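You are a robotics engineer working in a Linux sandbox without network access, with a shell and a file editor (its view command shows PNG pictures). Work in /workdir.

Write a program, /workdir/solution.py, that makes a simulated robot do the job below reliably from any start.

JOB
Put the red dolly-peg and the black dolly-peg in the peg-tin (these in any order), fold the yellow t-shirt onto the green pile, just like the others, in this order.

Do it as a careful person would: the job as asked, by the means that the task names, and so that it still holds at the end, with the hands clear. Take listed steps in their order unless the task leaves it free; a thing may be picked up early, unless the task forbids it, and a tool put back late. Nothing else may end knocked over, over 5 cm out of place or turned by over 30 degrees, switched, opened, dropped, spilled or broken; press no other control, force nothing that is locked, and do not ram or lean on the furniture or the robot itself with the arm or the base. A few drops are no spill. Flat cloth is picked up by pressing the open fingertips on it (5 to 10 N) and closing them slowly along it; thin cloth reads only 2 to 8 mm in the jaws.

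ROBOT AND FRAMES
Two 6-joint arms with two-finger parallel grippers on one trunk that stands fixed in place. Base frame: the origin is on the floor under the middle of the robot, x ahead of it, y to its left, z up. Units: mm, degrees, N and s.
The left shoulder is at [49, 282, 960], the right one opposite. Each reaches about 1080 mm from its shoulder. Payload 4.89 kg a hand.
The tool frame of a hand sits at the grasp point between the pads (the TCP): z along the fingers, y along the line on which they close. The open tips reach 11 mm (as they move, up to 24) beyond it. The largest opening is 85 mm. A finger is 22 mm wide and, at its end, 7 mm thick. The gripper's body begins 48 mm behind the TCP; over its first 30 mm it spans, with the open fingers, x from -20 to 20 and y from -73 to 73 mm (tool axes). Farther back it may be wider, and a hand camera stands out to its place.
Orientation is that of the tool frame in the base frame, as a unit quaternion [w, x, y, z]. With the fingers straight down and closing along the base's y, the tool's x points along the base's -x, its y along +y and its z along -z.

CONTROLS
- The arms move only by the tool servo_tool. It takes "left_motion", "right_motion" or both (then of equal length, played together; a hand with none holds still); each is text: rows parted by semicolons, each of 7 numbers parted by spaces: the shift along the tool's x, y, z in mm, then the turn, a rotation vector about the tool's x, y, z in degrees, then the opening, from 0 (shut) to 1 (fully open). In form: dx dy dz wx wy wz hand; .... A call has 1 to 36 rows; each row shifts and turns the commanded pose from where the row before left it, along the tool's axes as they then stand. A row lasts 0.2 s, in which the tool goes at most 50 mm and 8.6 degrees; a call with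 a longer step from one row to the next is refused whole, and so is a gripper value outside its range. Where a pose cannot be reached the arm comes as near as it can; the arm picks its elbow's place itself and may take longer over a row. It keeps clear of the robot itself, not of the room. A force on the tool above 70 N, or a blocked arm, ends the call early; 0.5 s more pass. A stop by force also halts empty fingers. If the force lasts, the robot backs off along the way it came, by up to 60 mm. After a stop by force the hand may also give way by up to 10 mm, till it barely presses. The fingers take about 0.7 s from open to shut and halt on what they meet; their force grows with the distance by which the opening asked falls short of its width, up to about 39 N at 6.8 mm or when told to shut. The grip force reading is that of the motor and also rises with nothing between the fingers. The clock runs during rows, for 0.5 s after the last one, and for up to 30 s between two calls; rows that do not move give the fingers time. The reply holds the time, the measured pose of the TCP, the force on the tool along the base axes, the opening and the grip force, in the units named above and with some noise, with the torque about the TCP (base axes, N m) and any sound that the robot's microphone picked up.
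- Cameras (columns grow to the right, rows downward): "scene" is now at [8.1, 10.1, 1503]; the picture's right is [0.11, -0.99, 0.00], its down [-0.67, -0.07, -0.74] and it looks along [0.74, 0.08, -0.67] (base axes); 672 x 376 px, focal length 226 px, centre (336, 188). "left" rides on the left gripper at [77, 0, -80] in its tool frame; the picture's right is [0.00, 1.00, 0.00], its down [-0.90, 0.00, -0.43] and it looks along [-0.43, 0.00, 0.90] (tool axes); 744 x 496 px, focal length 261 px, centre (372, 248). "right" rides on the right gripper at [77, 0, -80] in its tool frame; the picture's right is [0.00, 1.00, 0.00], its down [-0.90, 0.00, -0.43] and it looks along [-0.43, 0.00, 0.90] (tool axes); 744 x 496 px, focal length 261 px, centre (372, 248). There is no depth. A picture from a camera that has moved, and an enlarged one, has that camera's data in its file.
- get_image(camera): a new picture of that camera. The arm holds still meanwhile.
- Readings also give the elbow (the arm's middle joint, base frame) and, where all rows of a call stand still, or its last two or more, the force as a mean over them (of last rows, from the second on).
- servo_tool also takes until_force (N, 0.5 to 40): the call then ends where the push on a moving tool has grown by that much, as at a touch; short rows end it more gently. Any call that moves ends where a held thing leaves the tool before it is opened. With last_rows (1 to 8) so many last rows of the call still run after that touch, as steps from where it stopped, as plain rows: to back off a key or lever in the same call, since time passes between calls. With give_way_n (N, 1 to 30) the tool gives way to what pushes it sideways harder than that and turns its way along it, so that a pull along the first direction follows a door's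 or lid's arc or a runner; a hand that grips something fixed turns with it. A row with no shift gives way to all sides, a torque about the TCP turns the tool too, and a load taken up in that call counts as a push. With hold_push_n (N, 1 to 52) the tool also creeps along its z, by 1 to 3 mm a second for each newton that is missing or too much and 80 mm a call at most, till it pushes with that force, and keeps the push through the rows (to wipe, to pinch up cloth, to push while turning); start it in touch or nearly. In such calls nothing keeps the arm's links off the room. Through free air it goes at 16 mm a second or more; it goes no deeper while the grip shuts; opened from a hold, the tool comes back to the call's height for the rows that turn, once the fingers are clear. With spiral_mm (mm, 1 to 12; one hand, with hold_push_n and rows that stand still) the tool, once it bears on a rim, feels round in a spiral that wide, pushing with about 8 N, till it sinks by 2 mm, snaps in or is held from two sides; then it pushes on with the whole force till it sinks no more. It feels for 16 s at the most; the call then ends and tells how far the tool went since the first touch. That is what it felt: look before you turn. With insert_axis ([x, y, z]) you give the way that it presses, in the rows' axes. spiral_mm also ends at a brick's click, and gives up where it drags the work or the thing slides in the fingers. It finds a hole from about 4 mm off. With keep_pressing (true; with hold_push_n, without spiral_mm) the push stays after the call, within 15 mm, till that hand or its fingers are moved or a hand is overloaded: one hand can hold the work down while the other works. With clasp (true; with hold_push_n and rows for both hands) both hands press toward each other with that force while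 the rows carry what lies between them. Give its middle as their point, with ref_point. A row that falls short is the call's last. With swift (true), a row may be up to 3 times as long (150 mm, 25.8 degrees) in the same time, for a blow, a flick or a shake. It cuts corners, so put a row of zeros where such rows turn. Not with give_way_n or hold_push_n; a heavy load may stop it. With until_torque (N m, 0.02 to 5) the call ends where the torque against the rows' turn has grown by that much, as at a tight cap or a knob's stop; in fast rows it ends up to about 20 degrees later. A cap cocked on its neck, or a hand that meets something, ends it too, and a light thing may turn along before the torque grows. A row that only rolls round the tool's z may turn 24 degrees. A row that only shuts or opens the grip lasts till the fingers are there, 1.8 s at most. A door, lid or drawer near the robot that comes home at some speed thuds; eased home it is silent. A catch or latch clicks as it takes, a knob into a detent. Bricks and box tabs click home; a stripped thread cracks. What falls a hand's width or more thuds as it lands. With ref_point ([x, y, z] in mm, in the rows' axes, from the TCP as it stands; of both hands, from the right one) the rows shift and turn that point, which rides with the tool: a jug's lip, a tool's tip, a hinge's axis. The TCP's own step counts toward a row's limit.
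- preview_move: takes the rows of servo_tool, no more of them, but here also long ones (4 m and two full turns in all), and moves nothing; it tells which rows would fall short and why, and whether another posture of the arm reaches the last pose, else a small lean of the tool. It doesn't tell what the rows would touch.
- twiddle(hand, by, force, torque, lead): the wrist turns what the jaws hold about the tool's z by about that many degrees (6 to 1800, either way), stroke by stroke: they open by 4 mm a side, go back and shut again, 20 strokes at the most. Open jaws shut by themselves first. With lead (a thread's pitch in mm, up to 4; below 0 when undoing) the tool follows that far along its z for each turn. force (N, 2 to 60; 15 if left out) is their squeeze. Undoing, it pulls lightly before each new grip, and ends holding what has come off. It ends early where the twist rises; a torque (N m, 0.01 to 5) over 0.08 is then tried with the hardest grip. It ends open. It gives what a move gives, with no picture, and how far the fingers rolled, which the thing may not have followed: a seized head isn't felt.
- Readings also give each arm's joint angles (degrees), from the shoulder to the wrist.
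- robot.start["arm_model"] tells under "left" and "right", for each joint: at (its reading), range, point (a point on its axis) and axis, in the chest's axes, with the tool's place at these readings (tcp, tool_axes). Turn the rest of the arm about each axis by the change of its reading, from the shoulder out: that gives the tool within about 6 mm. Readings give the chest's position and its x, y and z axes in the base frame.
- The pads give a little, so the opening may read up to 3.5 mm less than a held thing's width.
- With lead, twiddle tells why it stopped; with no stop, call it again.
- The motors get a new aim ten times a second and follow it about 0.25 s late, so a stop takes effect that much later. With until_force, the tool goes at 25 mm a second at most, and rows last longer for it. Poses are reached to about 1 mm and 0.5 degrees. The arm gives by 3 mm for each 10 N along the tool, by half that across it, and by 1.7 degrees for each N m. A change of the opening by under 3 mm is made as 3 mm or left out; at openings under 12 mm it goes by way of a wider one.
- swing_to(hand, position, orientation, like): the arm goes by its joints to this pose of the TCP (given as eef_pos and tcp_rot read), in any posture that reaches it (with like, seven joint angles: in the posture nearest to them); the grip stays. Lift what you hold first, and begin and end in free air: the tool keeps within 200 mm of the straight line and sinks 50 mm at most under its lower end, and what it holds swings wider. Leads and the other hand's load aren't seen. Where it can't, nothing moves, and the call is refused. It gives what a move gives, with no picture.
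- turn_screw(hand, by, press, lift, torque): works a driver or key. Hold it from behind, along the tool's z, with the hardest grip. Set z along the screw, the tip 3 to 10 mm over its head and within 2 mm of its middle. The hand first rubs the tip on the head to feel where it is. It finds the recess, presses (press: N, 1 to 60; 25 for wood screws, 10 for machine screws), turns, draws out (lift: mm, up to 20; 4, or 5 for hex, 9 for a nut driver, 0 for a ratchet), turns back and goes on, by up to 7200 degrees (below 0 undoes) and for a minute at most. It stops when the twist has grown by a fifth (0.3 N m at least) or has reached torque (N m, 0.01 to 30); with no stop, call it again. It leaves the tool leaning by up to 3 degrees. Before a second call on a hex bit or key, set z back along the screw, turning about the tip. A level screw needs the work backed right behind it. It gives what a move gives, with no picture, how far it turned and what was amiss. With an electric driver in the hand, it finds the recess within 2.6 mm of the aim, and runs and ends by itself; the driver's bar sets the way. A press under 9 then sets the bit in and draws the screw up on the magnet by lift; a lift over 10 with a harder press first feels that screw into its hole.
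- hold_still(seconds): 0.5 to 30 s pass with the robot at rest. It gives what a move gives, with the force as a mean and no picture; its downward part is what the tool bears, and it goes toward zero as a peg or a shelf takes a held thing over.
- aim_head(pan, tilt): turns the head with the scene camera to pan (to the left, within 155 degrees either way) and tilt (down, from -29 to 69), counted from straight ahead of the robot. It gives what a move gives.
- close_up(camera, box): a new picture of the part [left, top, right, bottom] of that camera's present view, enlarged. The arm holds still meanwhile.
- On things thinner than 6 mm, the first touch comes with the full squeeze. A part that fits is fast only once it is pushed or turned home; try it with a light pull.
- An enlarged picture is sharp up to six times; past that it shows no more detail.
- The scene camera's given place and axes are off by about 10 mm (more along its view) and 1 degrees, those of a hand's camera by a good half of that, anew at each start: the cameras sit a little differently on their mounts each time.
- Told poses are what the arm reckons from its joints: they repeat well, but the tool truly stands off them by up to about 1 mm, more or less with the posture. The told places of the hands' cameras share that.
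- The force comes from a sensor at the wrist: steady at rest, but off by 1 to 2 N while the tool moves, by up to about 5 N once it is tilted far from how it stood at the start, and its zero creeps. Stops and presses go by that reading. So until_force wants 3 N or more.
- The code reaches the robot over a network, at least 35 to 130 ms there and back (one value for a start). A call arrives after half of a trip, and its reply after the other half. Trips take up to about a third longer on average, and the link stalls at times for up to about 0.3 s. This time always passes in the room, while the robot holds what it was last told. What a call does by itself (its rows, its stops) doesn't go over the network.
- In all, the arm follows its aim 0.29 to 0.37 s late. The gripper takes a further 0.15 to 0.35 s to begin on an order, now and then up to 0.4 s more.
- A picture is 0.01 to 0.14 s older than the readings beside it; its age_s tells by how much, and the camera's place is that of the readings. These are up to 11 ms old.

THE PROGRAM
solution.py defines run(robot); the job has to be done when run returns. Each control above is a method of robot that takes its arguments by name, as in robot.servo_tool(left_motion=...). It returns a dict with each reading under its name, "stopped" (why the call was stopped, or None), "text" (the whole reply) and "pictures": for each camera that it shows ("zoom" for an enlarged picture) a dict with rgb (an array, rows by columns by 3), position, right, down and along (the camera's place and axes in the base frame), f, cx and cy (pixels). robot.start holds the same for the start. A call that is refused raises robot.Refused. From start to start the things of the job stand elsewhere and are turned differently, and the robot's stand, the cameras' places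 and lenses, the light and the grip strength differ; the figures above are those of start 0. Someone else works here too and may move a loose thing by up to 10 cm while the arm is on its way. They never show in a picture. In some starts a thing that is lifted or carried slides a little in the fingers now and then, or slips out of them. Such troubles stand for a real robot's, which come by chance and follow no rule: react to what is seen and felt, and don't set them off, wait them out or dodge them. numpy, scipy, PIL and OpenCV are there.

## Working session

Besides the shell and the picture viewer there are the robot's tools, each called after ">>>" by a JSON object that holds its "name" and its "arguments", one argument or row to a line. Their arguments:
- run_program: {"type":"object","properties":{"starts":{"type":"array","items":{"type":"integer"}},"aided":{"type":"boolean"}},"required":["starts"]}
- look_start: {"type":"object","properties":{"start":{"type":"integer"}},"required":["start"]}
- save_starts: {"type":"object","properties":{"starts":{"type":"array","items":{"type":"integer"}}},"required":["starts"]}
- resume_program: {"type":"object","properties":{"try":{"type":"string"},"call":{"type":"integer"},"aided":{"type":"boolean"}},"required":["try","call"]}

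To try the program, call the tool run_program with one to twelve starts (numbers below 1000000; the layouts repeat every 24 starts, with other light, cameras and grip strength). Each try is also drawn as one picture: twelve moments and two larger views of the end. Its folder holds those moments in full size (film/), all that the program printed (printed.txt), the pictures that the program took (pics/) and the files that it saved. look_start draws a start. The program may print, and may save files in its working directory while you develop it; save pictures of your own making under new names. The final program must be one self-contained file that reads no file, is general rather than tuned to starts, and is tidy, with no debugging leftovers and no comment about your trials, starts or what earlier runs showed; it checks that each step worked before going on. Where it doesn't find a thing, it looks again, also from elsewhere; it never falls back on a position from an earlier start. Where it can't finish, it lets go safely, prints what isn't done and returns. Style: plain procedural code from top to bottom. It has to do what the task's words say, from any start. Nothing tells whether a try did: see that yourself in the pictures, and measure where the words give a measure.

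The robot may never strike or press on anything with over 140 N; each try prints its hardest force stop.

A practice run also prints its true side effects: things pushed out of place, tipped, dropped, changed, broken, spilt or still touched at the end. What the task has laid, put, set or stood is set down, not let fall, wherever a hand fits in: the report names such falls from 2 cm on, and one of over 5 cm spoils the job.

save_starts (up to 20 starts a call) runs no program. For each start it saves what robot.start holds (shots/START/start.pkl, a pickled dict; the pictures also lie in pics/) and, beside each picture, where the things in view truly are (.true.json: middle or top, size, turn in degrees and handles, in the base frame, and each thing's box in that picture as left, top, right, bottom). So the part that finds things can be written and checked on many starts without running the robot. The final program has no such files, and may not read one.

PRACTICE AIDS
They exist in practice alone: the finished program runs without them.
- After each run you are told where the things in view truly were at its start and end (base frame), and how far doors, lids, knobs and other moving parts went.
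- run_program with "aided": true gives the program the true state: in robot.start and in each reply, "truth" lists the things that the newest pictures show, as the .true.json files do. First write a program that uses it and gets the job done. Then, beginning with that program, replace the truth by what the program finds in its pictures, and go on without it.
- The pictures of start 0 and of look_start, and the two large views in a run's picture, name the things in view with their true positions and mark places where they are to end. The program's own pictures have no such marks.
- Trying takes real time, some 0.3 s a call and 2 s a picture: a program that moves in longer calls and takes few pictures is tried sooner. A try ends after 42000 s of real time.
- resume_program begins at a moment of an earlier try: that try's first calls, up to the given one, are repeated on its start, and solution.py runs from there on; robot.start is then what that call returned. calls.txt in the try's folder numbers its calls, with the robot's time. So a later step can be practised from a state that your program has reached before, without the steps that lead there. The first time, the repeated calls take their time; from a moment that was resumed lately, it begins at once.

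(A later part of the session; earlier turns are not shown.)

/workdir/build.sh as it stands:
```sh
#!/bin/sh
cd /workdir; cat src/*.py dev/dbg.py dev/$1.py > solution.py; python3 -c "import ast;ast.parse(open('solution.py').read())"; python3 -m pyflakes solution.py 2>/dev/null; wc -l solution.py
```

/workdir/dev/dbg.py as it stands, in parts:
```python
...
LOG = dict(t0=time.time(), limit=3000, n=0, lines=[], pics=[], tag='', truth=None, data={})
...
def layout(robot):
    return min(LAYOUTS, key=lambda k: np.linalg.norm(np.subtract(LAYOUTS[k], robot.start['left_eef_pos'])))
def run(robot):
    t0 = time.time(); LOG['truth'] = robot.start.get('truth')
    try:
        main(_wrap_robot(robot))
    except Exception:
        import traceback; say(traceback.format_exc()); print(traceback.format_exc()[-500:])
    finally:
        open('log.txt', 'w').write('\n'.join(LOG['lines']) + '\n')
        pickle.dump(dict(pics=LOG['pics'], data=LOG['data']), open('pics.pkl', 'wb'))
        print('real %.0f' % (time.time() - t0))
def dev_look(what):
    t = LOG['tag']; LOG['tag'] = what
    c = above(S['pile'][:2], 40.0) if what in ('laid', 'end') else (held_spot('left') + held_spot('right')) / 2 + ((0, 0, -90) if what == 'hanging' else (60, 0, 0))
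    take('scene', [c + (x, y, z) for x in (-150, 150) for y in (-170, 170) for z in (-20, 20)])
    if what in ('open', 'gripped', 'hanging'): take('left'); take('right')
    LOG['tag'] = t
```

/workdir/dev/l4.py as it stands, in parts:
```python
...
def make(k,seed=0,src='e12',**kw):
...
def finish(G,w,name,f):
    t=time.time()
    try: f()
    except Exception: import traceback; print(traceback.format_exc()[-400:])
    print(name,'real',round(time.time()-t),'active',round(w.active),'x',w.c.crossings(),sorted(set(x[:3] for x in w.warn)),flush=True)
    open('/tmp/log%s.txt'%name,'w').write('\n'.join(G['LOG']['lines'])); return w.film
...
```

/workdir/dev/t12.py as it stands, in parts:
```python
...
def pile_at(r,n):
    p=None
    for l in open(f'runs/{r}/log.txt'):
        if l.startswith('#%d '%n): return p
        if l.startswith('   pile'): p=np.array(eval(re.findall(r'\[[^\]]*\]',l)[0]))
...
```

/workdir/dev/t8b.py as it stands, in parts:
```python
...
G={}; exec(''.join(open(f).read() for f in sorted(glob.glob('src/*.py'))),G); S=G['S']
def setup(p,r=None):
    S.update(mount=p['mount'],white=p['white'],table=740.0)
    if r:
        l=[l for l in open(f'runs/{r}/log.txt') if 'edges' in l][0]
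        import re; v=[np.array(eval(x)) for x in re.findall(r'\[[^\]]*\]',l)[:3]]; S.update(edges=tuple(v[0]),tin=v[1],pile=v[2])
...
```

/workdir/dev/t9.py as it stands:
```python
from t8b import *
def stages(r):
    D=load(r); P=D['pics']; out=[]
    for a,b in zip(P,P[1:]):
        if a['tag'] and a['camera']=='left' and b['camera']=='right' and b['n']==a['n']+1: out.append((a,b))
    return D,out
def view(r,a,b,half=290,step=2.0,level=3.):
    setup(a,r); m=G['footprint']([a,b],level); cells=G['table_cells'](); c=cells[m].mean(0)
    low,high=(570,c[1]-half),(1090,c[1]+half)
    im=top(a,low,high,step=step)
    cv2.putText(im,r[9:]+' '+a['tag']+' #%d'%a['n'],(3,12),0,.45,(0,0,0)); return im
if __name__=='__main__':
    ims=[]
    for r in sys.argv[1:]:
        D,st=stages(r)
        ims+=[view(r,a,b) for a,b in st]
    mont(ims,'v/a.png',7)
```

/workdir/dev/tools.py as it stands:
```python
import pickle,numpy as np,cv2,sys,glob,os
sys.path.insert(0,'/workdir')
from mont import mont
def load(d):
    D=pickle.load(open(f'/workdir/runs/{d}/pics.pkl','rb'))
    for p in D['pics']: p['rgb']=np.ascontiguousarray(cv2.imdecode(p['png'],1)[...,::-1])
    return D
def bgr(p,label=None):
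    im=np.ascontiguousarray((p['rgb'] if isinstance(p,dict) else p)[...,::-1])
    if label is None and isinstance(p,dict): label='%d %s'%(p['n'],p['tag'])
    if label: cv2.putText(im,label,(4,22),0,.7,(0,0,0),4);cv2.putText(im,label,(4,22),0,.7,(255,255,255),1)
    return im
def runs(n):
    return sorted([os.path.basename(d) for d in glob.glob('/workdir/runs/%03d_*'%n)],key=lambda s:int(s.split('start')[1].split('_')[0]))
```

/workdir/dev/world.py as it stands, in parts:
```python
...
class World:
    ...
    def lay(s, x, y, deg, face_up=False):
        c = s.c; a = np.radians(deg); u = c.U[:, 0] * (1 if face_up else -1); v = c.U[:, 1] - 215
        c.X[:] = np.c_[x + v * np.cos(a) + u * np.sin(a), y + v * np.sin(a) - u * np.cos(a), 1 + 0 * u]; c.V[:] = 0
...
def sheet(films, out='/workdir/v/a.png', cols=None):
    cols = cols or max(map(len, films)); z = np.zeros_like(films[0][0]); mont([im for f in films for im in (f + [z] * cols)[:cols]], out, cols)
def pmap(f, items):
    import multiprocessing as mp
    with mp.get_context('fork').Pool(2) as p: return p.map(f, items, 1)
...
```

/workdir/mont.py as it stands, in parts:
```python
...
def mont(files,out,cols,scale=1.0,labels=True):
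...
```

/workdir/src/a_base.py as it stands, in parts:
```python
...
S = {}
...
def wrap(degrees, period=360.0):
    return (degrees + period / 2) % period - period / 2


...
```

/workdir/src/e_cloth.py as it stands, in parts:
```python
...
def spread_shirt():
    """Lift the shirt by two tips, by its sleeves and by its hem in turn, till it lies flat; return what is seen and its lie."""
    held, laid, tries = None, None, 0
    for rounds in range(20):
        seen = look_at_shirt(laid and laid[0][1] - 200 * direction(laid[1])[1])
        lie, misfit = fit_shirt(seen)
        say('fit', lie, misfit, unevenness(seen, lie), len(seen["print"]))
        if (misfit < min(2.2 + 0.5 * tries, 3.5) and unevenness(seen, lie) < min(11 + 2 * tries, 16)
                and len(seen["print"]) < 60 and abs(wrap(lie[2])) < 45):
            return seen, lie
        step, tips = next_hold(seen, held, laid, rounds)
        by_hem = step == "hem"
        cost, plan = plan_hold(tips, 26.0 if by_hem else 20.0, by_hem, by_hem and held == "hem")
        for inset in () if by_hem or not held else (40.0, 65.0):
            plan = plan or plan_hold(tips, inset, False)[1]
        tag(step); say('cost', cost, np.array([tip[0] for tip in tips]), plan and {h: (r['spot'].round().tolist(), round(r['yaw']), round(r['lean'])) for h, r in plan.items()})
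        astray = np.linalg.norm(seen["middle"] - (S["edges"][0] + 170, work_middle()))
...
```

```bash
cd /workdir; cat dev/t8b.py | head -20; cat > dev/t27.py <<'EOF'
from t12 import *
# the new checks on the pictures of a run
G['dev_look']=lambda t:0
def say(*a): print('     ',' '.join(str(np.round(x, 1).tolist() if isinstance(x, (np.ndarray, float, np.floating)) else x) for x in a))
G['say']=say
for r in runs(int(sys.argv[1])):
    D,st=stages(r); print(r); S=G['S']
    last=lambda tg:([s for s in st if s[0]['tag']==tg] or [None])[-1]
    s=last('pull'); setup(s[0],r); seen=G['describe'](list(s),8.)
    strip=G['measure_folded'](seen,0.,130.); say('hem',np.array([G['end_spot'](seen,strip,a,-1,2.)[0]-S['edges'][0] for a in (-64.,64.)]),strip[4])
    s=last('top'); setup(s[0],r); G['good_packet'](G['describe'](list(s),14.),1.)
    s=last('transfer')
    if s:
        setup(s[0],r); S['pile']=pile_at(r,s[0]['n']); G['look_at_shirt']=lambda m,l,b:G['describe'](list(s),l,b); G['lies_neatly'](1.)
    s=last('home')
    if s:
        setup(s[0],r); S['pile']=pile_at(r,s[0]['n']); G['look_at_shirt']=lambda m,l,b:G['describe'](list(s),l,b); G['lies_neatly'](1.)
EOF
python3 dev/t27.py 16
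```

```text
import sys; sys.path.insert(0,'dev')
from tools import *
G={}; exec(''.join(open(f).read() for f in sorted(glob.glob('src/*.py'))),G); S=G['S']
def setup(p,r=None):
    S.update(mount=p['mount'],white=p['white'],table=740.0)
    if r:
        l=[l for l in open(f'runs/{r}/log.txt') if 'edges' in l][0]
        import re; v=[np.array(eval(x)) for x in re.findall(r'\[[^\]]*\]',l)[:3]]; S.update(edges=tuple(v[0]),tin=v[1],pile=v[2])
def top(p,low,high,z=743.,step=1.0,truth=True):
    cells=G['grid'](low,high,step); im=np.clip(G['from_above'](p,p['rgb'],cells,z)*150/S['white'].get(p['camera'],np.array([165,155,140.])),0,255).astype(np.uint8)[::-1,::-1,::-1].copy()
    t=[t for t in p['truth'] or [] if 'yellow' in t['name']]
    if t and truth:
        for c in t[0]['own_corners']+[t[0]['neck']]: cv2.circle(im,(int((high[1]-c[1])/step),int((high[0]-c[0])/step)),3,(0,0,255),-1)
    return im
if __name__=='__main__':
    ims=[]
    for r in ('008_start3','008_start5','008_start13'):
        D=load(r); ps=[p for p in D['pics'] if p['camera']!='scene'][-2:]
        for p in ps: setup(p); ims.append(top(p,(580,-270),(1100,290)))
        p=[p for p in D['pics'] if p['tag'].startswith('hold') and p['camera']=='left'][-1]; ims.append(bgr(p)[:,92:652])
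016_start3
      hem [-18.0, -22.0] 418.1
      face 507 [1.4, 49.4] [28.0, 34.0]
      packet [763.4, 23.4, 184.6, 0.0, 202.8, 185.6] [13.0, 2.0, 51.0, 18.0, 83.0]
      face 339 [-10.1, -87.7] [24.0, 28.0]
      neat [[-1.0, -36.0], [12.0, 25.0]] [191.0, 179.0, 50.0, 68.0] 5
      face 647 [-52.4, -75.5] [24.0, 28.0]
      neat [[-49.0, -29.0], [53.0, 15.0]] [409.0, 247.0, 63.0, 262.0] 2
016_start4
      hem [-16.0, -20.0] 427.3
      face 604 [1.9, 56.2] [28.0, 32.0]
      packet [762.0, 4.5, 179.9, 0.0, 192.2, 181.6] [6.0, 26.0, 1.0, 14.0, 78.0]
      face 567 [6.7, -51.6] [26.0, 32.0]
      neat [[1.0, -2.0], [2.0, 4.0]] [34.0, 10.0, 15.0, 78.0] -3
      face 577 [-21.4, -39.9] [26.0, 30.0]
      neat [[-21.0, -4.0], [34.0, -1.0]] [258.0, 107.0, 55.0, 107.0] -6
016_start8
      hem [-22.0, -24.0] 420.0
      face 614 [-6.8, 53.4] [26.0, 30.0]
      packet [762.9, 1.7, 180.2, 0.0, 199.2, 187.4] [11.0, 8.0, 2.0, 24.0, 73.0]
      face 563 [-8.1, -85.5] [26.0, 30.0]
      neat [[2.0, -33.0], [3.0, 23.0]] [174.0, 164.0, 46.0, 73.0] 1
      face 509 [-122.2, -81.1] [24.0, 30.0]
      neat [[-112.0, -39.0], [120.0, 20.0]] [921.0, 559.0, 89.0, 611.0] -2
016_start10
      hem [-16.0, -18.0] 433.7
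      face 537 [6.3, 50.2] [30.0, 38.0]
      packet [768.4, 24.0, 182.6, 0.0, 203.8, 188.1] [41.0, 12.0, 29.0, 33.0, 93.0]
      face 454 [2.2, -94.5] [26.0, 36.0]
      neat [[-1.0, -44.0], [8.0, 26.0]] [203.0, 222.0, 83.0, 88.0] 1
      neat [[8.0, -10.0], [2.0, -27.0]] [62.0, 135.0, 167.0, inf] -2
016_start11
      hem [-12.0, -12.0] 412.8
      face 632 [5.0, 50.8] [28.0, 34.0]
      packet [757.6, 4.6, 181.6, 0.0, 184.7, 192.1] [19.0, 36.0, 17.0, 47.0, 83.0]
      face 408 [1.1, -80.3] [24.0, 30.0]
      neat [[5.0, -31.0], [10.0, 18.0]] [136.0, 155.0, 68.0, 73.0] 0
      face 592 [-92.0, -83.8] [24.0, 30.0]
      neat [[-88.0, -37.0], [102.0, 26.0]] [785.0, 438.0, 66.0, 460.0] 0
016_start12
      hem [-22.0, -20.0] 421.4
      face 555 [-1.1, 47.0] [28.0, 34.0]
      packet [759.9, 23.5, 181.6, 0.0, 196.0, 181.0] [6.0, 29.0, 18.0, 6.0, 83.0]
      face 490 [-4.7, -84.8] [26.0, 30.0]
      neat [[-0.0, -33.0], [1.0, 20.0]] [153.0, 167.0, 62.0, 73.0] 1
      face 531 [-182.5, -52.8] [24.0, 30.0]
      neat [[-173.0, -8.0], [177.0, -4.0]] [1360.0, 867.0, 56.0, 913.0] 1
016_start14
      hem [-20.0, -22.0] 422.7
      face 624 [3.0, 59.4] [28.0, 32.0]
      packet [801.9, 8.9, 180.6, 0.0, 190.5, 181.8] [39.0, 25.0, 7.0, 30.0, 78.0]
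      face 538 [4.8, -46.9] [26.0, 32.0]
      neat [[4.0, -0.0], [2.0, -2.0]] [30.0, 12.0, 27.0, 78.0] -3
      face 529 [-91.1, -42.3] [26.0, 30.0]
      neat [[-92.0, -9.0], [96.0, -1.0]] [737.0, 459.0, 44.0, 456.0] -3
016_start15
      hem [-18.0, -16.0] 426.5
      face 638 [-4.2, 58.5] [26.0, 32.0]
      packet [766.3, -10.8, 178.2, 0.0, 201.4, 185.5] [29.0, 3.0, 20.0, 44.0, 78.0]
      face 573 [4.9, -50.4] [24.0, 32.0]
      neat [[8.0, 1.0], [3.0, 1.0]] [59.0, -5.0, 49.0, 78.0] -2
      face 587 [-94.0, -8.6] [24.0, 32.0]
      neat [[-90.0, 20.0], [99.0, -34.0]] [760.0, 452.0, 64.0, 470.0] -2
016_start17
      hem [-16.0, -20.0] 420.4
      face 324 [5.1, 33.6] [28.0, 38.0]
      packet [758.7, 26.3, 185.4, 0.0, 199.0, 189.0] [13.0, 17.0, 59.0, 39.0, 93.0]
      face 238 [-7.0, -94.0] [26.0, 32.0]
      neat [[-4.0, -34.0], [14.0, 30.0]] [230.0, 171.0, 44.0, 78.0] 2
      face 436 [-178.9, -38.2] [24.0, 32.0]
      neat [[-169.0, 19.0], [179.0, -26.0]] [1379.0, 847.0, 45.0, 895.0] 2
016_start18
      hem [-14.0, -16.0] 420.0
      face 669 [2.8, 51.8] [28.0, 32.0]
      packet [756.0, 14.2, 185.9, 0.0, 191.3, 182.8] [28.0, 19.0, 65.0, 11.0, 78.0]
016_start20
      hem [0.0, 0.0] 404.4
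      face 553 [0.9, 47.2] [26.0, 34.0]
      packet [759.6, 5.1, 181.1, 0.0, 173.1, 196.3] [8.0, 61.0, 12.0, 51.0, 83.0]
      face 497 [1.6, -85.8] [24.0, 32.0]
      neat [[9.0, -36.0], [12.0, 20.0]] [151.0, 179.0, 91.0, 78.0] 0
      face 553 [116.7, -58.8] [24.0, 30.0]
      neat [[127.0, -15.0], [-108.0, -0.0]] [977.0, 542.0, 85.0, 584.0] 2
016_start22
      hem [-8.0, -22.0] 380.8
      face 593 [7.5, 43.9] [28.0, 34.0]
      packet [793.9, 25.9, 186.4, 0.0, 196.9, 178.1] [84.0, 47.0, 71.0, -3.0, 83.0]
      face 483 [-13.7, -76.5] [28.0, 34.0]
      neat [[-2.0, -20.0], [17.0, 16.0]] [132.0, 102.0, 69.0, 83.0] 9
      face 606 [-17.8, -79.5] [28.0, 34.0]
      neat [[-7.0, -28.0], [21.0, 19.0]] [164.0, 138.0, 64.0, 89.0] 7
```

```bash
cd /workdir; python3 - <<'EOF'
s=open('dev/dbg.py').read()
s=s.replace("def run(robot):\n    t0","final_run = run\ndef run(robot):\n    t0")
open('dev/dbg.py','w').write(s)
EOF
cat > dev/e14.py <<'EOF'
def fail_once(name, nth=1):
    f = globals()[name]; n = [0]
    def g(*a):
        r = f(*a); n[0] += 1
        if n[0] == nth: say('FORCED FAILURE', name); print('forced', name, end='; '); return None
        return r
    globals()[name] = g
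def vary(v):
    if 'top' in v: globals().update(zip(('SHOULDER_ACROSS', 'SHOULDER_INSET', 'SHOULDER_OPENING'), v['top']))
    if 'fail' in v: fail_once(*v['fail'])
    say('variant', v)
def main(robot):
    k = layout(robot); LOG['limit'] = 15000
    f = put_pegs_in_tin
    def pegs(done):
        f(done); say('edges', np.array(S['edges']), 'tin', S['tin'], 'pile', S['pile'], 'done', done)
    globals()['put_pegs_in_tin'] = pegs
    vary(VARIANTS.get(k, {}))
    final_run(robot); dev_look('end')
    print((S['pile'] - S['home'])[:3].round())
VARIANTS = {21: {}, 19: {}, 12: {}, 23: dict(top=(76., 10., 36.)), 9: dict(top=(70., 12., 42.)), 16: dict(top=(73., 8., 42.)), 22: dict(top=(76., 10., 36.)),
            0: dict(fail=('good_packet', 1), top=(70., 12., 42.)), 2: dict(fail=('lies_neatly', 1)), 7: dict(fail=('lies_neatly', 2), top=(73., 8., 42.)),
            13: dict(fail=('fold_side', 2)), 6: dict(fail=('grip_packet', 1), top=(76., 10., 36.))}
EOF
cat > dev/l12.py <<'EOF'
from l4 import *
def one(k):
    G,w=make(k,src='e14'); S=G['S']; w.lay(900,700,0); w.c.run(.1); G['make_room']()
    w.lay(w.edges[0]+228,G['work_middle'](),np.random.default_rng(k).uniform(-5,5)); w.c.run(.3)
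    G['vary'](G['VARIANTS'].get(k,{})); G.update(begin=lambda r:0,survey=lambda:True,put_pegs_in_tin=lambda d:d.extend(['red','black']))
    return finish(G,w,k,lambda:G['final_run'](S['robot']))
if __name__=='__main__': sheet(pmap(one,[int(a) for a in sys.argv[1:]]),cols=None if len(sys.argv)>9 else 10) if 0 else mont([im for f in pmap(one,[int(a) for a in sys.argv[1:]]) for im in f+[0*f[0]]*(-len(f)%10)],'/workdir/v/a.png',10)
EOF
./build.sh e14; cd dev; time timeout 570 python3 l12.py 19 23
```

```text
1902 solution.py
23 real 30 active 33 x 2 []
19 real 34 active 35 x 52 []
real	0m35.723s
user	1m5.755s
sys	0m0.378s
```

```bash
cd /workdir/dev; grep -E '^   ' /tmp/log19.txt | cut -c1-200; time timeout 570 python3 l12.py 0 2 7 13 6 22
```

```text
   pile [762.3, -195.0, 8.1, 216.8, 181.8, 40.0] []
   push 1.0 right 22.0 1 [-10.2, -170.0] -1.6 -10.7 18.6
   pile [750.1, -361.0, 6.7, 217.1, 182.5, 40.0] []
   variant {}
   == room
   == heap
   fit [602.9, 90.2, 359.2, -0.0, 314.4, 0.1] 0.5 2.0 0
   == side1
   side 1 305.0 {'right': ([148.0, 35.0], -1, 0), 'left': ([224.0, 308.0], -1, 18)}
   edge [94.4, 94.0, 94.1, 94.2, 94.8, 94.6, 94.6, 94.6, 95.1]
   == side-1
   side -1 305.0 {'left': ([-146.0, 29.0], -1, 0), 'right': ([-222.0, 308.0], -1, 28)}
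   edge [95.4, 95.2, 94.6, 95.6, 95.3, 95.1, 95.4, 95.4, 95.7]
   == pull
   pull [604.3, 89.4, 359.2, 0.0, 427.4, 189.3] [588.0, 84.9, 0.2, 0.0, 417.6, 189.1] [-2.0, -4.0]
   == top
   top [588.0, 84.9, 0.2, 0.0, 417.6, 189.1] [577.0, 84.9] {'right': ([988.0, 16.0], 48, 30, 0), 'left': ([986.0, 158.0], -68, 20, 0)}
   face 717 [3.6, 84.1] [16.0, 22.0]
   packet [765.4, 90.0, 182.3, 0.0, 196.9, 185.1] [24.0, 5.0, 25.0, 33.0, 54.0]
   == fetch
   pile [750.0, -360.7, 6.8, 217.1, 182.0, 40.0] []
   push 1.0 right 22.0 1 [-10.0, 110.7] -0.1 -1.6 2.6
   pile [740.3, -252.6, 6.8, 215.5, 181.7, 40.0] []
   cage 173.2 40 -83.2 [20, 20, 10, 10]
   pile [739.1, -253.4, 49.1, 216.9, 177.9, 40.0] []
   cage 130.9 90 -130.9 [20, 20, 20, 20]
   pile [738.8, -254.1, 144.4, 216.4, 178.2, 40.0] []
   cage 35.6 35.6 -125.6 [20, 20, 20, 20]
   pile [739.2, -254.5, 186.3, 215.5, 181.7, 40.0] []
   == transfer
   face 721 [3.5, 84.0] [16.0, 22.0]
   packet [765.4, 89.9, 182.3, 0.0, 196.9, 185.2] [24.0, 5.0, 26.0, 31.0, 54.0]
   flat left [[63.0, 1.0], [137.0, 12.0], [137.0, 2.0], [124.0, 387.0], [123.0, 397.0], [72.0, 384.0], [74.0, 393.0], [75.0, 3.0], [123.0, 11.0], [123.0, 1.0], [111.0, 384.0], [110.0, 394.0], [85.0, 3
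   flat right [[-79.0, 3.0], [-119.0, 8.0], [-121.0, 383.0], [-120.0, 393.0], [-76.0, 384.0], [-76.0, 394.0], [-65.0, 2.0], [-133.0, 9.0], [-135.0, 384.0], [-134.0, 394.0], [-58.0, 383.0], [-56.0, 393
   face 724 [6.7, -28.8] [8.0, 16.0]
   neat [[5.0, -0.0], [-6.0, -4.0]] [41.0, 29.0, 17.0, 39.0] 0
   == home
   pile [739.2, -254.5, 186.3, 215.5, 181.7, 40.0] []
   cage -178.2 -50 -83.7 [10, 34, 20, 20]
   pile [737.5, -255.1, 131.4, 215.5, 181.7, 40.0] []
   cage -123.3 -80 -48.6 [20, 33, 20, 20]
   pile [738.4, -257.3, 45.3, 215.5, 181.7, 40.0] []
   cage -37.2 -37.2 -44.7 [20, 20, 20, 20]
   pile [741.7, -256.7, 8.6, 215.5, 181.7, 40.0] []
   pile [741.7, -256.9, 8.7, 215.5, 181.7, 40.0] []
   push 1.0 right 22.0 1 [20.6, 62.0] -0.6 -26.0 45.6
   pile [750.1, -198.7, 8.8, 215.5, 181.7, 40.0] []
   face 740 [6.7, -34.4] [10.0, 16.0]
   neat [[6.0, -15.0], [-6.0, 4.0]] [44.0, 76.0, 53.0, 39.0] 1
forced lies_neatly; 2 real 292 active 367 x 161 []
forced good_packet; Stopped: the shirt could not be spread out
Not done: the yellow t-shirt does not lie neatly folded on the pile.
0 real 400 active 559 x 0 []
real	9m30.012s
user	0m0.432s
sys	0m0.043s
```

View /workdir/v/a.png

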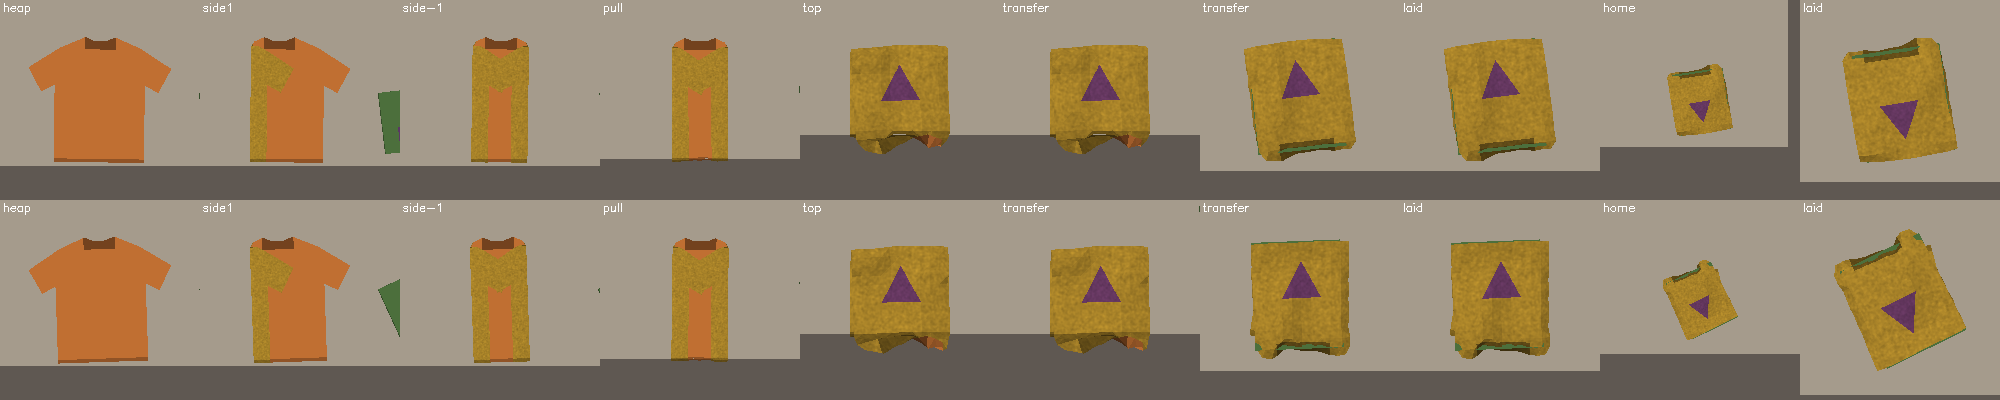

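```bash
cd /workdir/dev; pgrep -af l12.py; for k in 0 2; do echo ---- $k; grep -E '^   ' /tmp/log$k.txt | sed -n '/FORCED/,$p' | grep -E '==|shake|fit|flaw|lay|WARN' | cut -c1-150 | head -70; done
```

```text
---- 0
   == shake
   shake [614.0, 5.0] {'left': (0, 16)}
   shake [726.0, 83.0] {'left': (-90, 10)}
   == room
   == heap
   fit [745.1, 343.1, 270.4, -0.1, 106.4, 188.4] 20.2 20.0 341
   flaw inf
   == tips
   lay (array([940.,   0.]), np.float64(0.0)) 457.1 314.9 False
   fit [529.8, 7.0, -5.4, 0.1, 312.8, 85.8] 7.4 4.0 0
   flaw 1.4
   == sleeves
   lay (array([950.,   0.]), np.float64(0.0)) 445.0 323.7 False
   fit [516.7, -27.8, 5.1, 0.0, 312.5, 74.4] 5.4 6.0 0
   flaw 1.0
   == hem
   lay (array([620.,   0.]), np.float64(180.0)) 307.7 380.1 True
   fit [565.9, 1.9, 2.5, 0.1, 314.2, 31.7] 3.6 2.0 0
   flaw 1.2
   == sleeves
   lay (array([960.,   0.]), np.float64(0.0)) 420.0 335.9 False
   fit [518.5, -21.8, 366.6, 0.1, 313.2, 71.8] 6.2 4.0 0
   flaw 1.6
   == hem
   lay (array([620.,   0.]), np.float64(180.0)) 317.2 350.9 True
   fit [536.5, -0.3, 4.4, 0.1, 313.8, 62.4] 4.5 10.2 0
   flaw 1.5
   == sleeves
   lay (array([980.,   0.]), np.float64(0.0)) 391.5 361.7 False
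   fit [514.9, -8.9, 1.6, -0.0, 309.9, 79.6] 4.6 6.0 0
   flaw 3.9
   == hem
   lay (array([620.,   0.]), np.float64(180.0)) 309.4 302.2 True
   fit [515.5, 4.6, 358.5, -0.0, 315.0, 95.9] 5.2 9.1 0
   flaw 1.2
   == sleeves
   lay (array([970.,   0.]), np.float64(0.0)) 421.6 346.9 False
   fit [522.2, -2.9, 0.7, 0.0, 313.2, 77.0] 5.2 8.2 0
   flaw 1.6
   == hem
   lay (array([620.,   0.]), np.float64(180.0)) 308.5 325.5 True
   fit [517.8, -13.8, 6.1, 0.1, 314.0, 87.0] 6.0 8.3 0
   flaw 2.3
   == sleeves
   lay (array([980.,   0.]), np.float64(0.0)) 398.3 358.7 False
   fit [524.6, 24.9, -3.8, -0.0, 313.9, 72.1] 3.0 2.1 0
   == side1
   == side-1
   == pull
   == top
   == shake
   shake [614.0, -1.0] {'right': (0, 16)}
   shake [796.0, 123.0] {'left': (-90, 6)}
   == room
   == heap
   fit [761.5, 369.5, 270.1, 0.1, 103.5, 274.3] 21.6 40.0 0
   flaw 26.7
   == tips
   lay (array([810.,   0.]), np.float64(0.0)) 426.0 187.8 False
   fit [852.0, -221.9, 109.8, 0.2, 160.7, 35.8] 11.1 16.0 0
   flaw 17.3
   == sleeves
   lay (array([840.,   0.]), np.float64(0.0)) 425.9 215.5 False
   fit [820.1, -232.0, 102.8, -0.2, 162.7, 28.4] 10.5 10.0 0
   flaw 14.3
   == sleeves
   lay (array([800.,   0.]), np.float64(0.0)) 464.3 179.4 False
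   fit [797.8, -247.5, 93.1, 0.2, 132.0, 94.6] 14.7 24.0 0
   flaw 14.8
   == tips
---- 2
   == shake
   shake [664.0, -277.8] {'right': (0, 0)}
   shake [784.0, 130.2] {'left': (-90, 6)}
   == room
   == heap
   fit [701.5, 571.3, 286.5, -0.3, 58.6, 419.9] 26.7 28.0 2
   flaw 22.0
   == tips
   lay (array([850.,   0.]), np.float64(0.0)) 377.3 227.9 False
   fit [919.6, -181.8, 122.9, -0.2, 127.2, 424.3] 16.8 21.7 47
   flaw 18.1
   == sleeves
   lay (array([1010.,    0.]), np.float64(0.0)) 416.0 406.8 True
   fit [891.0, 205.8, 244.0, -0.0, 314.0, 12.1] 1.7 11.3 670
   flaw 1.0
   == hem
   lay (array([850.,   0.]), np.float64(0.0)) 524.2 228.8 True
   fit [698.9, 187.0, 279.6, -0.2, 268.0, 15.6] 8.7 18.0 759
   flaw 11.3
   == tips
   lay (array([880.,   0.]), np.float64(0.0)) 440.2 255.9 False
   fit [775.1, 220.2, 273.5, 0.0, 221.9, 20.1] 6.7 12.5 0
   flaw 10.8
   == sleeves
   lay (array([900.,   0.]), np.float64(0.0)) 531.6 277.4 True
   fit [692.6, 234.3, 294.3, -0.3, 375.2, 83.4] 12.9 13.1 687
   flaw 8.1
   == sleeves
   lay (array([980.,   0.]), np.float64(0.0)) 444.5 354.7 False
   fit [947.5, 204.3, 236.6, -0.0, 312.2, 19.6] 3.0 14.0 0
   flaw 3.5
   == hem
   lay (array([830.,   0.]), np.float64(0.0)) 525.6 205.2 False
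   fit [692.5, -233.3, 80.2, -0.2, 213.0, 34.6] 10.1 18.0 0
   flaw 8.0
   == sleeves
   lay (array([850.,   0.]), np.float64(0.0)) 365.7 228.1 False
   fit [539.7, 228.0, -39.3, -0.3, 221.8, 102.4] 15.8 24.0 0
   flaw 10.1
   == sleeves
   lay (array([980.,   0.]), np.float64(0.0)) 379.7 363.2 True
   fit [861.5, 220.2, 267.2, 0.0, 296.4, 6.2] 1.6 4.0 694
   flaw 1.5
   == hem
   lay (array([780., -40.]), -89.0) 289.3 386.6 False
   fit [793.1, -111.1, 92.4, 0.0, 314.4, 55.4] 3.4 4.0 0
   flaw 1.6
   == hem
   lay (array([620.,   0.]), np.float64(180.0)) 295.4 354.1 True
   fit [558.0, -0.3, 0.3, 0.0, 314.2, 38.9] 0.5 3.9 0
   == side1
   == side-1
   == pull
   == top
   == shake
   shake [614.0, 10.2] {'left': (0, 16)}
   shake [794.0, 150.2] {'left': (-90, 4)}
   == room
   == heap
   fit [798.5, 480.6, 262.0, -0.0, 62.5, 247.3] 36.5 35.3 638
   flaw 26.0
   == tips
   lay (array([840.,   0.]), np.float64(0.0)) 307.8 215.8 True
   fit [883.5, -218.2, 114.2, 0.2, 163.4, 109.6] 17.5 22.0 313
   flaw 11.7
   == sleeves
   lay (array([990.,   0.]), np.float64(0.0)) 414.2 365.3 False
   fit [712.3, -230.2, 68.7, -0.0, 316.7, 26.0] 3.5 4.0 0
   flaw 5.6
   == sleeves
```

```bash
cd /workdir; python3 - <<'EOF'
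s=open('src/e_cloth.py').read()
a='''and len(seen["print"]) < 60 and abs(wrap(lie[2])) < 45):'''
assert a in s
s=s.replace(a,'''and len(seen["print"]) < 60 and abs(wrap(lie[2])) < 45 and lie[5] < min(26 + 6 * tries, 45)):''')
open('src/e_cloth.py','w').write(s)
EOF
grep -h -B1 '== side1' runs/014_*/log.txt | grep fit; ./build.sh e14
```

```text
   fit [570.8, 62.4, 362.8, 0.0, 313.8, 21.7] 2.5 12.0 0
   fit [568.1, 56.5, 1.2, -0.0, 315.6, 20.3] 1.4 9.0 0
   fit [574.5, 55.5, 361.8, 0.0, 316.7, 17.4] 2.5 7.6 0
   fit [574.1, 76.6, 360.6, -0.0, 308.7, 19.9] 2.1 12.0 0
   fit [572.8, 105.1, 1.4, 0.0, 316.9, 14.7] 1.8 8.0 0
   fit [638.0, -6.4, 359.8, -0.0, 319.3, 12.8] 0.8 6.0 0
   fit [620.2, 65.3, -0.5, -0.0, 313.9, 15.8] 1.6 6.0 0
   fit [571.3, 61.5, 0.2, 0.0, 316.7, 19.7] 2.5 6.2 0
   fit [574.0, 54.8, 359.5, 0.0, 317.0, 14.7] 1.6 8.0 0
   fit [568.6, 54.3, 2.2, 0.1, 314.3, 20.6] 2.1 12.0 0
   fit [576.6, -3.5, 361.5, 0.0, 317.3, 13.6] 1.8 6.8 0
   fit [577.7, 55.4, 3.0, 0.0, 317.1, 16.6] 2.3 7.2 0
1902 solution.py
```

>>> {"name": "run_program", "arguments": {
  "starts": [21,19,12,23,9,16,22,0,2,7,13,6],
  "aided": true
}}

```text
start 21: the program ran to its end; ended at 408 s after 204 calls; force stops 0; side effects: none; picture: runs/017_start21/film.png
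truly, at the start (base frame, mm): red dolly-peg middle [671.0, -21.0, 748.0], turned 178.0 degrees; peg tin top [1082.0, -327.0, 744.0], turned -115.0 degrees; black dolly-peg middle [741.0, 199.0, 748.0], turned -155.0 degrees; yellow harvest t-shirt middle [817.0, 314.0, 766.0], its own corners (two of the hem, then the upper outer ends) [[835.0, 306.0, 741.0], [801.0, 364.0, 741.0], [779.0, 400.0, 745.0], [884.0, 241.0, 741.0]], the middle of its top edge [817.0, 429.0, 741.0], 24% lying open; folded harvest t-shirt middle [790.0, -252.0, 771.0], turned -65.0 degrees; folded harvest t-shirt middle [786.0, -252.0, 750.0], turned -68.0 degrees
truly, at the end (base frame, mm): red dolly-peg middle [1079.0, -350.0, 752.0], turned -146.0 degrees; peg tin top [1082.0, -327.0, 744.0], turned -115.0 degrees; black dolly-peg middle [1083.0, -327.0, 752.0], turned -144.0 degrees; yellow harvest t-shirt middle [778.0, -252.0, 795.0], its own corners (two of the hem, then the upper outer ends) [[833.0, -174.0, 791.0], [856.0, -234.0, 790.0], [813.0, -297.0, 791.0], [774.0, -193.0, 790.0]], the middle of its top edge [887.0, -212.0, 778.0], 30% lying open
[-10.  -1.   4.]
real 7451

start 19: the program ran to its end; ended at 423 s after 221 calls; force stops 0; side effects: none; picture: runs/017_start19/film.png
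truly, at the start (base frame, mm): red dolly-peg middle [722.0, 255.0, 748.0], turned -25.0 degrees; peg tin top [1030.0, -147.0, 744.0], turned -74.0 degrees; black dolly-peg middle [681.0, 389.0, 748.0], turned 162.0 degrees; yellow harvest t-shirt middle [817.0, 544.0, 766.0], its own corners (two of the hem, then the upper outer ends) [[835.0, 537.0, 741.0], [801.0, 595.0, 741.0], [780.0, 631.0, 745.0], [883.0, 470.0, 741.0]], the middle of its top edge [818.0, 659.0, 741.0], 24% lying open; folded harvest t-shirt middle [761.0, -195.0, 771.0], turned -82.0 degrees; folded harvest t-shirt middle [761.0, -187.0, 750.0], turned -85.0 degrees
truly, at the end (base frame, mm): red dolly-peg middle [1038.0, -129.0, 752.0], turned 86.0 degrees; peg tin top [1030.0, -147.0, 744.0], turned -74.0 degrees; black dolly-peg middle [1021.0, -135.0, 753.0], turned -94.0 degrees; yellow harvest t-shirt middle [730.0, -199.0, 795.0], its own corners (two of the hem, then the upper outer ends) [[805.0, -163.0, 797.0], [812.0, -209.0, 791.0], [747.0, -195.0, 787.0], [705.0, -123.0, 792.0]], the middle of its top edge [843.0, -167.0, 781.0], 29% lying open
[-18.  -7.   6.]
real 7545

start 12: the program ran to its end; ended at 389 s after 212 calls; force stops 0; side effects: none; picture: runs/017_start12/film.png
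truly, at the start (base frame, mm): red dolly-peg middle [891.0, 74.0, 748.0], turned -39.0 degrees; peg tin top [1106.0, -352.0, 744.0], turned -68.0 degrees; black dolly-peg middle [784.0, 13.0, 748.0], turned 32.0 degrees; yellow harvest t-shirt middle [869.0, 300.0, 766.0], its own corners (two of the hem, then the upper outer ends) [[886.0, 292.0, 741.0], [857.0, 352.0, 741.0], [838.0, 390.0, 745.0], [929.0, 222.0, 741.0]], the middle of its top edge [878.0, 415.0, 741.0], 24% lying open; folded harvest t-shirt middle [825.0, -400.0, 771.0], turned -72.0 degrees
truly, at the end (base frame, mm): red dolly-peg middle [1115.0, -327.0, 752.0], turned -50.0 degrees; peg tin top [1106.0, -352.0, 744.0], turned -68.0 degrees; black dolly-peg middle [1106.0, -341.0, 752.0], turned -49.0 degrees; yellow harvest t-shirt middle [814.0, -404.0, 795.0], its own corners (two of the hem, then the upper outer ends) [[895.0, -347.0, 797.0], [907.0, -396.0, 794.0], [829.0, -452.0, 791.0], [806.0, -345.0, 790.0]], the middle of its top edge [914.0, -375.0, 783.0], 27% lying open
[-5.  4. -1.]
real 7196

start 23: the program ran to its end; ended at 438 s after 223 calls; force stops 0; side effects: none; picture: runs/017_start23/film.png
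truly, at the start (base frame, mm): red dolly-peg middle [642.0, 248.0, 748.0], turned 137.0 degrees; peg tin top [1066.0, -192.0, 744.0], turned -56.0 degrees; black dolly-peg middle [741.0, 161.0, 748.0], turned 50.0 degrees; yellow harvest t-shirt middle [817.0, 475.0, 766.0], its own corners (two of the hem, then the upper outer ends) [[836.0, 472.0, 741.0], [790.0, 521.0, 741.0], [760.0, 551.0, 745.0], [898.0, 418.0, 741.0]], the middle of its top edge [790.0, 586.0, 741.0], 24% lying open; folded harvest t-shirt middle [780.0, -223.0, 771.0], turned -64.0 degrees; folded harvest t-shirt middle [776.0, -223.0, 750.0], turned -66.0 degrees
truly, at the end (base frame, mm): red dolly-peg middle [1063.0, -170.0, 752.0], turned 150.0 degrees; peg tin top [1066.0, -192.0, 744.0], turned -56.0 degrees; black dolly-peg middle [1063.0, -203.0, 752.0], turned 148.0 degrees; yellow harvest t-shirt middle [779.0, -233.0, 795.0], its own corners (two of the hem, then the upper outer ends) [[842.0, -172.0, 789.0], [861.0, -228.0, 791.0], [799.0, -271.0, 794.0], [783.0, -152.0, 798.0]], the middle of its top edge [890.0, -202.0, 775.0], 29% lying open
[ -2. -16.  -3.]
real 7501

start 9: the program ran to its end; ended at 384 s after 204 calls; force stops 0; side effects: none; picture: runs/017_start9/film.png
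truly, at the start (base frame, mm): red dolly-peg middle [680.0, -178.0, 748.0], turned 165.0 degrees; peg tin top [1058.0, -562.0, 744.0], turned -74.0 degrees; black dolly-peg middle [800.0, -306.0, 748.0], turned 20.0 degrees; yellow harvest t-shirt middle [769.0, 73.0, 766.0], its own corners (two of the hem, then the upper outer ends) [[784.0, 61.0, 741.0], [769.0, 126.0, 741.0], [759.0, 167.0, 745.0], [810.0, -17.0, 741.0]], the middle of its top edge [803.0, 182.0, 741.0], 24% lying open
truly, at the end (base frame, mm): red dolly-peg middle [1065.0, -582.0, 752.0], turned -47.0 degrees; peg tin top [1058.0, -562.0, 744.0], turned -74.0 degrees; black dolly-peg middle [1058.0, -547.0, 752.0], turned 134.0 degrees; yellow harvest t-shirt middle [816.0, -716.0, 795.0], its own corners (two of the hem, then the upper outer ends) [[903.0, -711.0, 793.0], [891.0, -761.0, 791.0], [838.0, -766.0, 791.0], [845.0, -675.0, 790.0]], the middle of its top edge [925.0, -731.0, 783.0], 29% lying open
[-0.  5. -1.]
real 6501

start 16: the program ran to its end; ended at 423 s after 208 calls; force stops 0; side effects: none; picture: runs/017_start16/film.png
truly, at the start (base frame, mm): red dolly-peg middle [719.0, 212.0, 748.0], turned -1.0 degrees; peg tin top [1043.0, -223.0, 744.0], turned -72.0 degrees; black dolly-peg middle [763.0, 84.0, 748.0], turned -111.0 degrees; yellow harvest t-shirt middle [842.0, 359.0, 766.0], its own corners (two of the hem, then the upper outer ends) [[860.0, 354.0, 741.0], [822.0, 409.0, 741.0], [797.0, 443.0, 745.0], [913.0, 291.0, 741.0]], the middle of its top edge [832.0, 474.0, 741.0], 24% lying open; folded harvest t-shirt middle [793.0, -290.0, 771.0], turned -69.0 degrees; folded harvest t-shirt middle [791.0, -286.0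, 750.0], turned -72.0 degrees
truly, at the end (base frame, mm): red dolly-peg middle [1062.0, -224.0, 752.0], turned -59.0 degrees; peg tin top [1043.0, -223.0, 744.0], turned -72.0 degrees; black dolly-peg middle [1050.0, -237.0, 752.0], turned -60.0 degrees; yellow harvest t-shirt middle [786.0, -291.0, 795.0], its own corners (two of the hem, then the upper outer ends) [[842.0, -233.0, 790.0], [869.0, -284.0, 795.0], [825.0, -326.0, 797.0], [770.0, -245.0, 792.0]], the middle of its top edge [883.0, -230.0, 782.0], 30% lying open
[ 0. -4.  5.]
real 7880

start 22: the program ran to its end; ended at 694 s after 300 calls; force stops 0; side effects: pw pile was pushed out of place; pw tee is still touched; picture: runs/017_start22/film.png
truly, at the start (base frame, mm): red dolly-peg middle [847.0, 186.0, 748.0], turned 1.0 degrees; peg tin top [1074.0, -191.0, 744.0], turned -95.0 degrees; black dolly-peg middle [707.0, 216.0, 748.0], turned 19.0 degrees; yellow harvest t-shirt middle [848.0, 424.0, 766.0], its own corners (two of the hem, then the upper outer ends) [[864.0, 414.0, 741.0], [840.0, 476.0, 741.0], [825.0, 516.0, 745.0], [900.0, 340.0, 741.0]], the middle of its top edge [867.0, 537.0, 741.0], 24% lying open
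truly, at the end (base frame, mm): red dolly-peg middle [1079.0, -186.0, 752.0], turned 61.0 degrees; peg tin top [1074.0, -191.0, 744.0], turned -95.0 degrees; black dolly-peg middle [1087.0, -213.0, 752.0], turned 60.0 degrees; yellow harvest t-shirt middle [864.0, 30.0, 746.0], its own corners (two of the hem, then the upper outer ends) [[643.0, -85.0, 746.0], [649.0, 79.0, 754.0], [956.0, 91.0, 758.0], [948.0, -147.0, 743.0]], the middle of its top edge [1056.0, 64.0, 742.0], 71% lying open; peg-tin middle [1074.0, -191.0, 760.0], turned -95.0 degrees; folded harvest t-shirt middle [837.0, -437.0, 750.0], turned -101.0 degrees; folded harvest t-shirt middle [839.0, -432.0, 771.0], turned -98.0 degrees
^^^^^^^^^^^^^^^^^^^^^^^^^^^^^^^^^^^^^^^^^^^^^^^^^^^^^^^^^^^^^^^^^^^^^^^^^^^^^^^^^^^^
  File "solution.py", line 161, in play
    reply = note(S["robot"].servo_tool(**texts, **swift, **options))
                 ~~~~~~~~~~~~~~~~~~~~~^^^^^^^^^^^^^^^^^^^^^^^^^^^^^
  File "solution.py", line 1836, in call
    if time.time() - LOG['t0'] > LOG['limit']: raise TimeoutError('dev time limit')
                                               ^^^^^^^^^^^^^^^^^^^^^^^^^^^^^^^^^^^^
TimeoutError: dev time limit

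real 15195

start 0: the program ran to its end; ended at 675 s after 322 calls; force stops 0; side effects: none; picture: runs/017_start0/film.png
truly, at the start (base frame, mm): red dolly-peg middle [729.0, 54.0, 748.0], turned 180.0 degrees; peg tin top [1048.0, -340.0, 744.0], turned -94.0 degrees; black dolly-peg middle [738.0, -31.0, 748.0], turned 94.0 degrees; yellow harvest t-shirt middle [835.0, 323.0, 766.0], its own corners (two of the hem, then the upper outer ends) [[850.0, 312.0, 741.0], [835.0, 377.0, 741.0], [825.0, 418.0, 745.0], [876.0, 233.0, 741.0]], the middle of its top edge [869.0, 433.0, 741.0], 24% lying open; folded harvest t-shirt middle [765.0, -362.0, 771.0], turned -101.0 degrees; folded harvest t-shirt middle [763.0, -362.0, 750.0], turned -104.0 degrees
truly, at the end (base frame, mm): red dolly-peg middle [1059.0, -336.0, 752.0], turned 77.0 degrees; peg tin top [1048.0, -340.0, 744.0], turned -94.0 degrees; black dolly-peg middle [1040.0, -328.0, 752.0], turned -104.0 degrees; yellow harvest t-shirt middle [748.0, -350.0, 796.0], its own corners (two of the hem, then the upper outer ends) [[827.0, -341.0, 800.0], [825.0, -379.0, 797.0], [769.0, -384.0, 791.0], [761.0, -272.0, 798.0]], the middle of its top edge [856.0, -369.0, 783.0], 27% lying open
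forced good_packet; [-9.  0. -1.]
real 13131

start 2: the program ran to its end; ended at 754 s after 341 calls; force stops 0; side effects: pw pile was pushed out of place; pw tee is still touched; picture: runs/017_start2/film.png
truly, at the start (base frame, mm): red dolly-peg middle [721.0, 109.0, 748.0], turned -95.0 degrees; peg tin top [1078.0, -333.0, 744.0], turned -104.0 degrees; black dolly-peg middle [657.0, -40.0, 748.0], turned 104.0 degrees; yellow harvest t-shirt middle [783.0, 381.0, 766.0], its own corners (two of the hem, then the upper outer ends) [[798.0, 371.0, 741.0], [778.0, 435.0, 741.0], [765.0, 475.0, 745.0], [830.0, 295.0, 741.0]], the middle of its top edge [808.0, 493.0, 741.0], 24% lying open; folded harvest t-shirt middle [800.0, -304.0, 771.0], turned -87.0 degrees; folded harvest t-shirt middle [800.0, -299.0, 750.0], turned -89.0 degrees
truly, at the end (base frame, mm): red dolly-peg middle [1108.0, -353.0, 752.0], turned -110.0 degrees; peg tin top [1078.0, -333.0, 744.0], turned -104.0 degrees; black dolly-peg middle [1084.0, -349.0, 753.0], turned 62.0 degrees; yellow harvest t-shirt middle [788.0, 5.0, 745.0], its own corners (two of the hem, then the upper outer ends) [[631.0, -137.0, 751.0], [650.0, 153.0, 762.0], [856.0, 155.0, 741.0], [891.0, -158.0, 742.0]], the middle of its top edge [976.0, 1.0, 746.0], 81% lying open; peg-tin middle [1078.0, -333.0, 760.0], turned -104.0 degrees; folded harvest t-shirt middle [752.0, -435.0, 750.0], turned 96.0 degrees; folded harvest t-shirt middle [753.0, -432.0, 771.0], turned 97.0 degrees
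forced lies_neatly;  File "solution.py", line 212, in move
    return play(path(ways, speed), **options)
  File "solution.py", line 161, in play
    reply = note(S["robot"].servo_tool(**texts, **swift, **options))
                 ~~~~~~~~~~~~~~~~~~~~~^^^^^^^^^^^^^^^^^^^^^^^^^^^^^
  File "solution.py", line 1836, in call
    if time.time() - LOG['t0'] > LOG['limit']: raise TimeoutError('dev time limit')
                                               ^^^^^^^^^^^^^^^^^^^^^^^^^^^^^^^^^^^^
TimeoutError: dev time limit

real 15060

start 7: the program ran to its end; ended at 791 s after 369 calls; force stops 0; side effects: pw pile was pushed out of place; picture: runs/017_start7/film.png
truly, at the start (base frame, mm): red dolly-peg middle [670.0, -2.0, 748.0], turned 93.0 degrees; peg tin top [1079.0, -347.0, 744.0], turned -82.0 degrees; black dolly-peg middle [789.0, 127.0, 748.0], turned -64.0 degrees; yellow harvest t-shirt middle [862.0, 300.0, 766.0], its own corners (two of the hem, then the upper outer ends) [[880.0, 294.0, 741.0], [844.0, 350.0, 741.0], [821.0, 385.0, 745.0], [930.0, 229.0, 741.0]], the middle of its top edge [858.0, 415.0, 741.0], 24% lying open; folded harvest t-shirt middle [846.0, -330.0, 771.0], turned -102.0 degrees; folded harvest t-shirt middle [844.0, -329.0, 750.0], turned -105.0 degrees
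truly, at the end (base frame, mm): red dolly-peg middle [1081.0, -334.0, 752.0], turned 123.0 degrees; peg tin top [1079.0, -347.0, 744.0], turned -82.0 degrees; black dolly-peg middle [1075.0, -362.0, 752.0], turned 124.0 degrees; yellow harvest t-shirt middle [804.0, -5.0, 746.0], its own corners (two of the hem, then the upper outer ends) [[585.0, -153.0, 742.0], [593.0, 145.0, 742.0], [884.0, 154.0, 741.0], [885.0, -173.0, 747.0]], the middle of its top edge [1000.0, -11.0, 743.0], 89% lying open; folded harvest t-shirt middle [786.0, -431.0, 771.0], turned -109.0 degrees; folded harvest t-shirt middle [790.0, -434.0, 750.0], turned -108.0 degrees
forced lies_neatly; solution.py", line 252, in travel
    if not play(best[1]):
           ~~~~^^^^^^^^^
  File "solution.py", line 161, in play
    reply = note(S["robot"].servo_tool(**texts, **swift, **options))
                 ~~~~~~~~~~~~~~~~~~~~~^^^^^^^^^^^^^^^^^^^^^^^^^^^^^
  File "solution.py", line 1836, in call
    if time.time() - LOG['t0'] > LOG['limit']: raise TimeoutError('dev time limit')
                                               ^^^^^^^^^^^^^^^^^^^^^^^^^^^^^^^^^^^^
TimeoutError: dev time limit

real 15164

start 13: the program ran to its end; ended at 623 s after 330 calls; force stops 0; side effects: pw pile was pushed out of place; picture: runs/017_start13/film.png
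truly, at the start (base frame, mm): red dolly-peg middle [662.0, -170.0, 748.0], turned -148.0 degrees; peg tin top [1038.0, -514.0, 744.0], turned -127.0 degrees; black dolly-peg middle [728.0, -332.0, 748.0], turned 177.0 degrees; yellow harvest t-shirt middle [834.0, 125.0, 766.0], its own corners (two of the hem, then the upper outer ends) [[848.0, 112.0, 741.0], [840.0, 178.0, 741.0], [834.0, 220.0, 745.0], [866.0, 31.0, 741.0]], the middle of its top edge [880.0, 231.0, 741.0], 24% lying open; folded harvest t-shirt middle [785.0, -525.0, 771.0], turned -67.0 degrees; folded harvest t-shirt middle [782.0, -523.0, 750.0], turned -70.0 degrees
truly, at the end (base frame, mm): red dolly-peg middle [1052.0, -527.0, 752.0], turned -142.0 degrees; peg tin top [1038.0, -514.0, 744.0], turned -127.0 degrees; black dolly-peg middle [1032.0, -511.0, 752.0], turned 37.0 degrees; yellow harvest t-shirt middle [787.0, -519.0, 793.0], its own corners (two of the hem, then the upper outer ends) [[847.0, -462.0, 791.0], [859.0, -511.0, 791.0], [820.0, -579.0, 791.0], [805.0, -471.0, 791.0]], the middle of its top edge [903.0, -479.0, 775.0], 30% lying open
forced fold_side; [ 8. 14.  4.]
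real 10618

start 6: the program ran to its end; ended at 522 s after 282 calls; force stops 0; side effects: pw tee on the floor; picture: runs/017_start6/film.png
truly, at the start (base frame, mm): red dolly-peg middle [767.0, 31.0, 748.0], turned -103.0 degrees; peg tin top [1082.0, -405.0, 744.0], turned -57.0 degrees; black dolly-peg middle [764.0, -114.0, 748.0], turned 95.0 degrees; yellow harvest t-shirt middle [833.0, 268.0, 766.0], its own corners (two of the hem, then the upper outer ends) [[848.0, 258.0, 741.0], [828.0, 322.0, 741.0], [815.0, 362.0, 745.0], [881.0, 182.0, 741.0]], the middle of its top edge [858.0, 381.0, 741.0], 23% lying open; folded harvest t-shirt middle [799.0, -431.0, 771.0], turned -114.0 degrees; folded harvest t-shirt middle [797.0, -422.0, 750.0], turned -117.0 degrees
truly, at the end (base frame, mm): red dolly-peg middle [1079.0, -379.0, 752.0], turned 144.0 degrees; peg tin top [1082.0, -405.0, 744.0], turned -57.0 degrees; black dolly-peg middle [1085.0, -410.0, 752.0], turned 143.0 degrees; yellow harvest t-shirt middle [645.0, 197.0, 12.0], its own corners (two of the hem, then the upper outer ends) [[648.0, 379.0, 2.0], [553.0, 158.0, 1.0], [495.0, 94.0, 1.0], [863.0, 174.0, 4.0]], the middle of its top edge [677.0, 92.0, 12.0], 48% lying open
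forced grip_packet; Stopped: the shirt was not found on the table
Stopped: the shirt was not found on the table
Stopped: the shirt was not found on the table
Stopped: the shirt was not found on the table
Not done: the yellow t-shirt does not lie neatly folded on the pile.
[-13.  -6.  -2.]
real 7628
```

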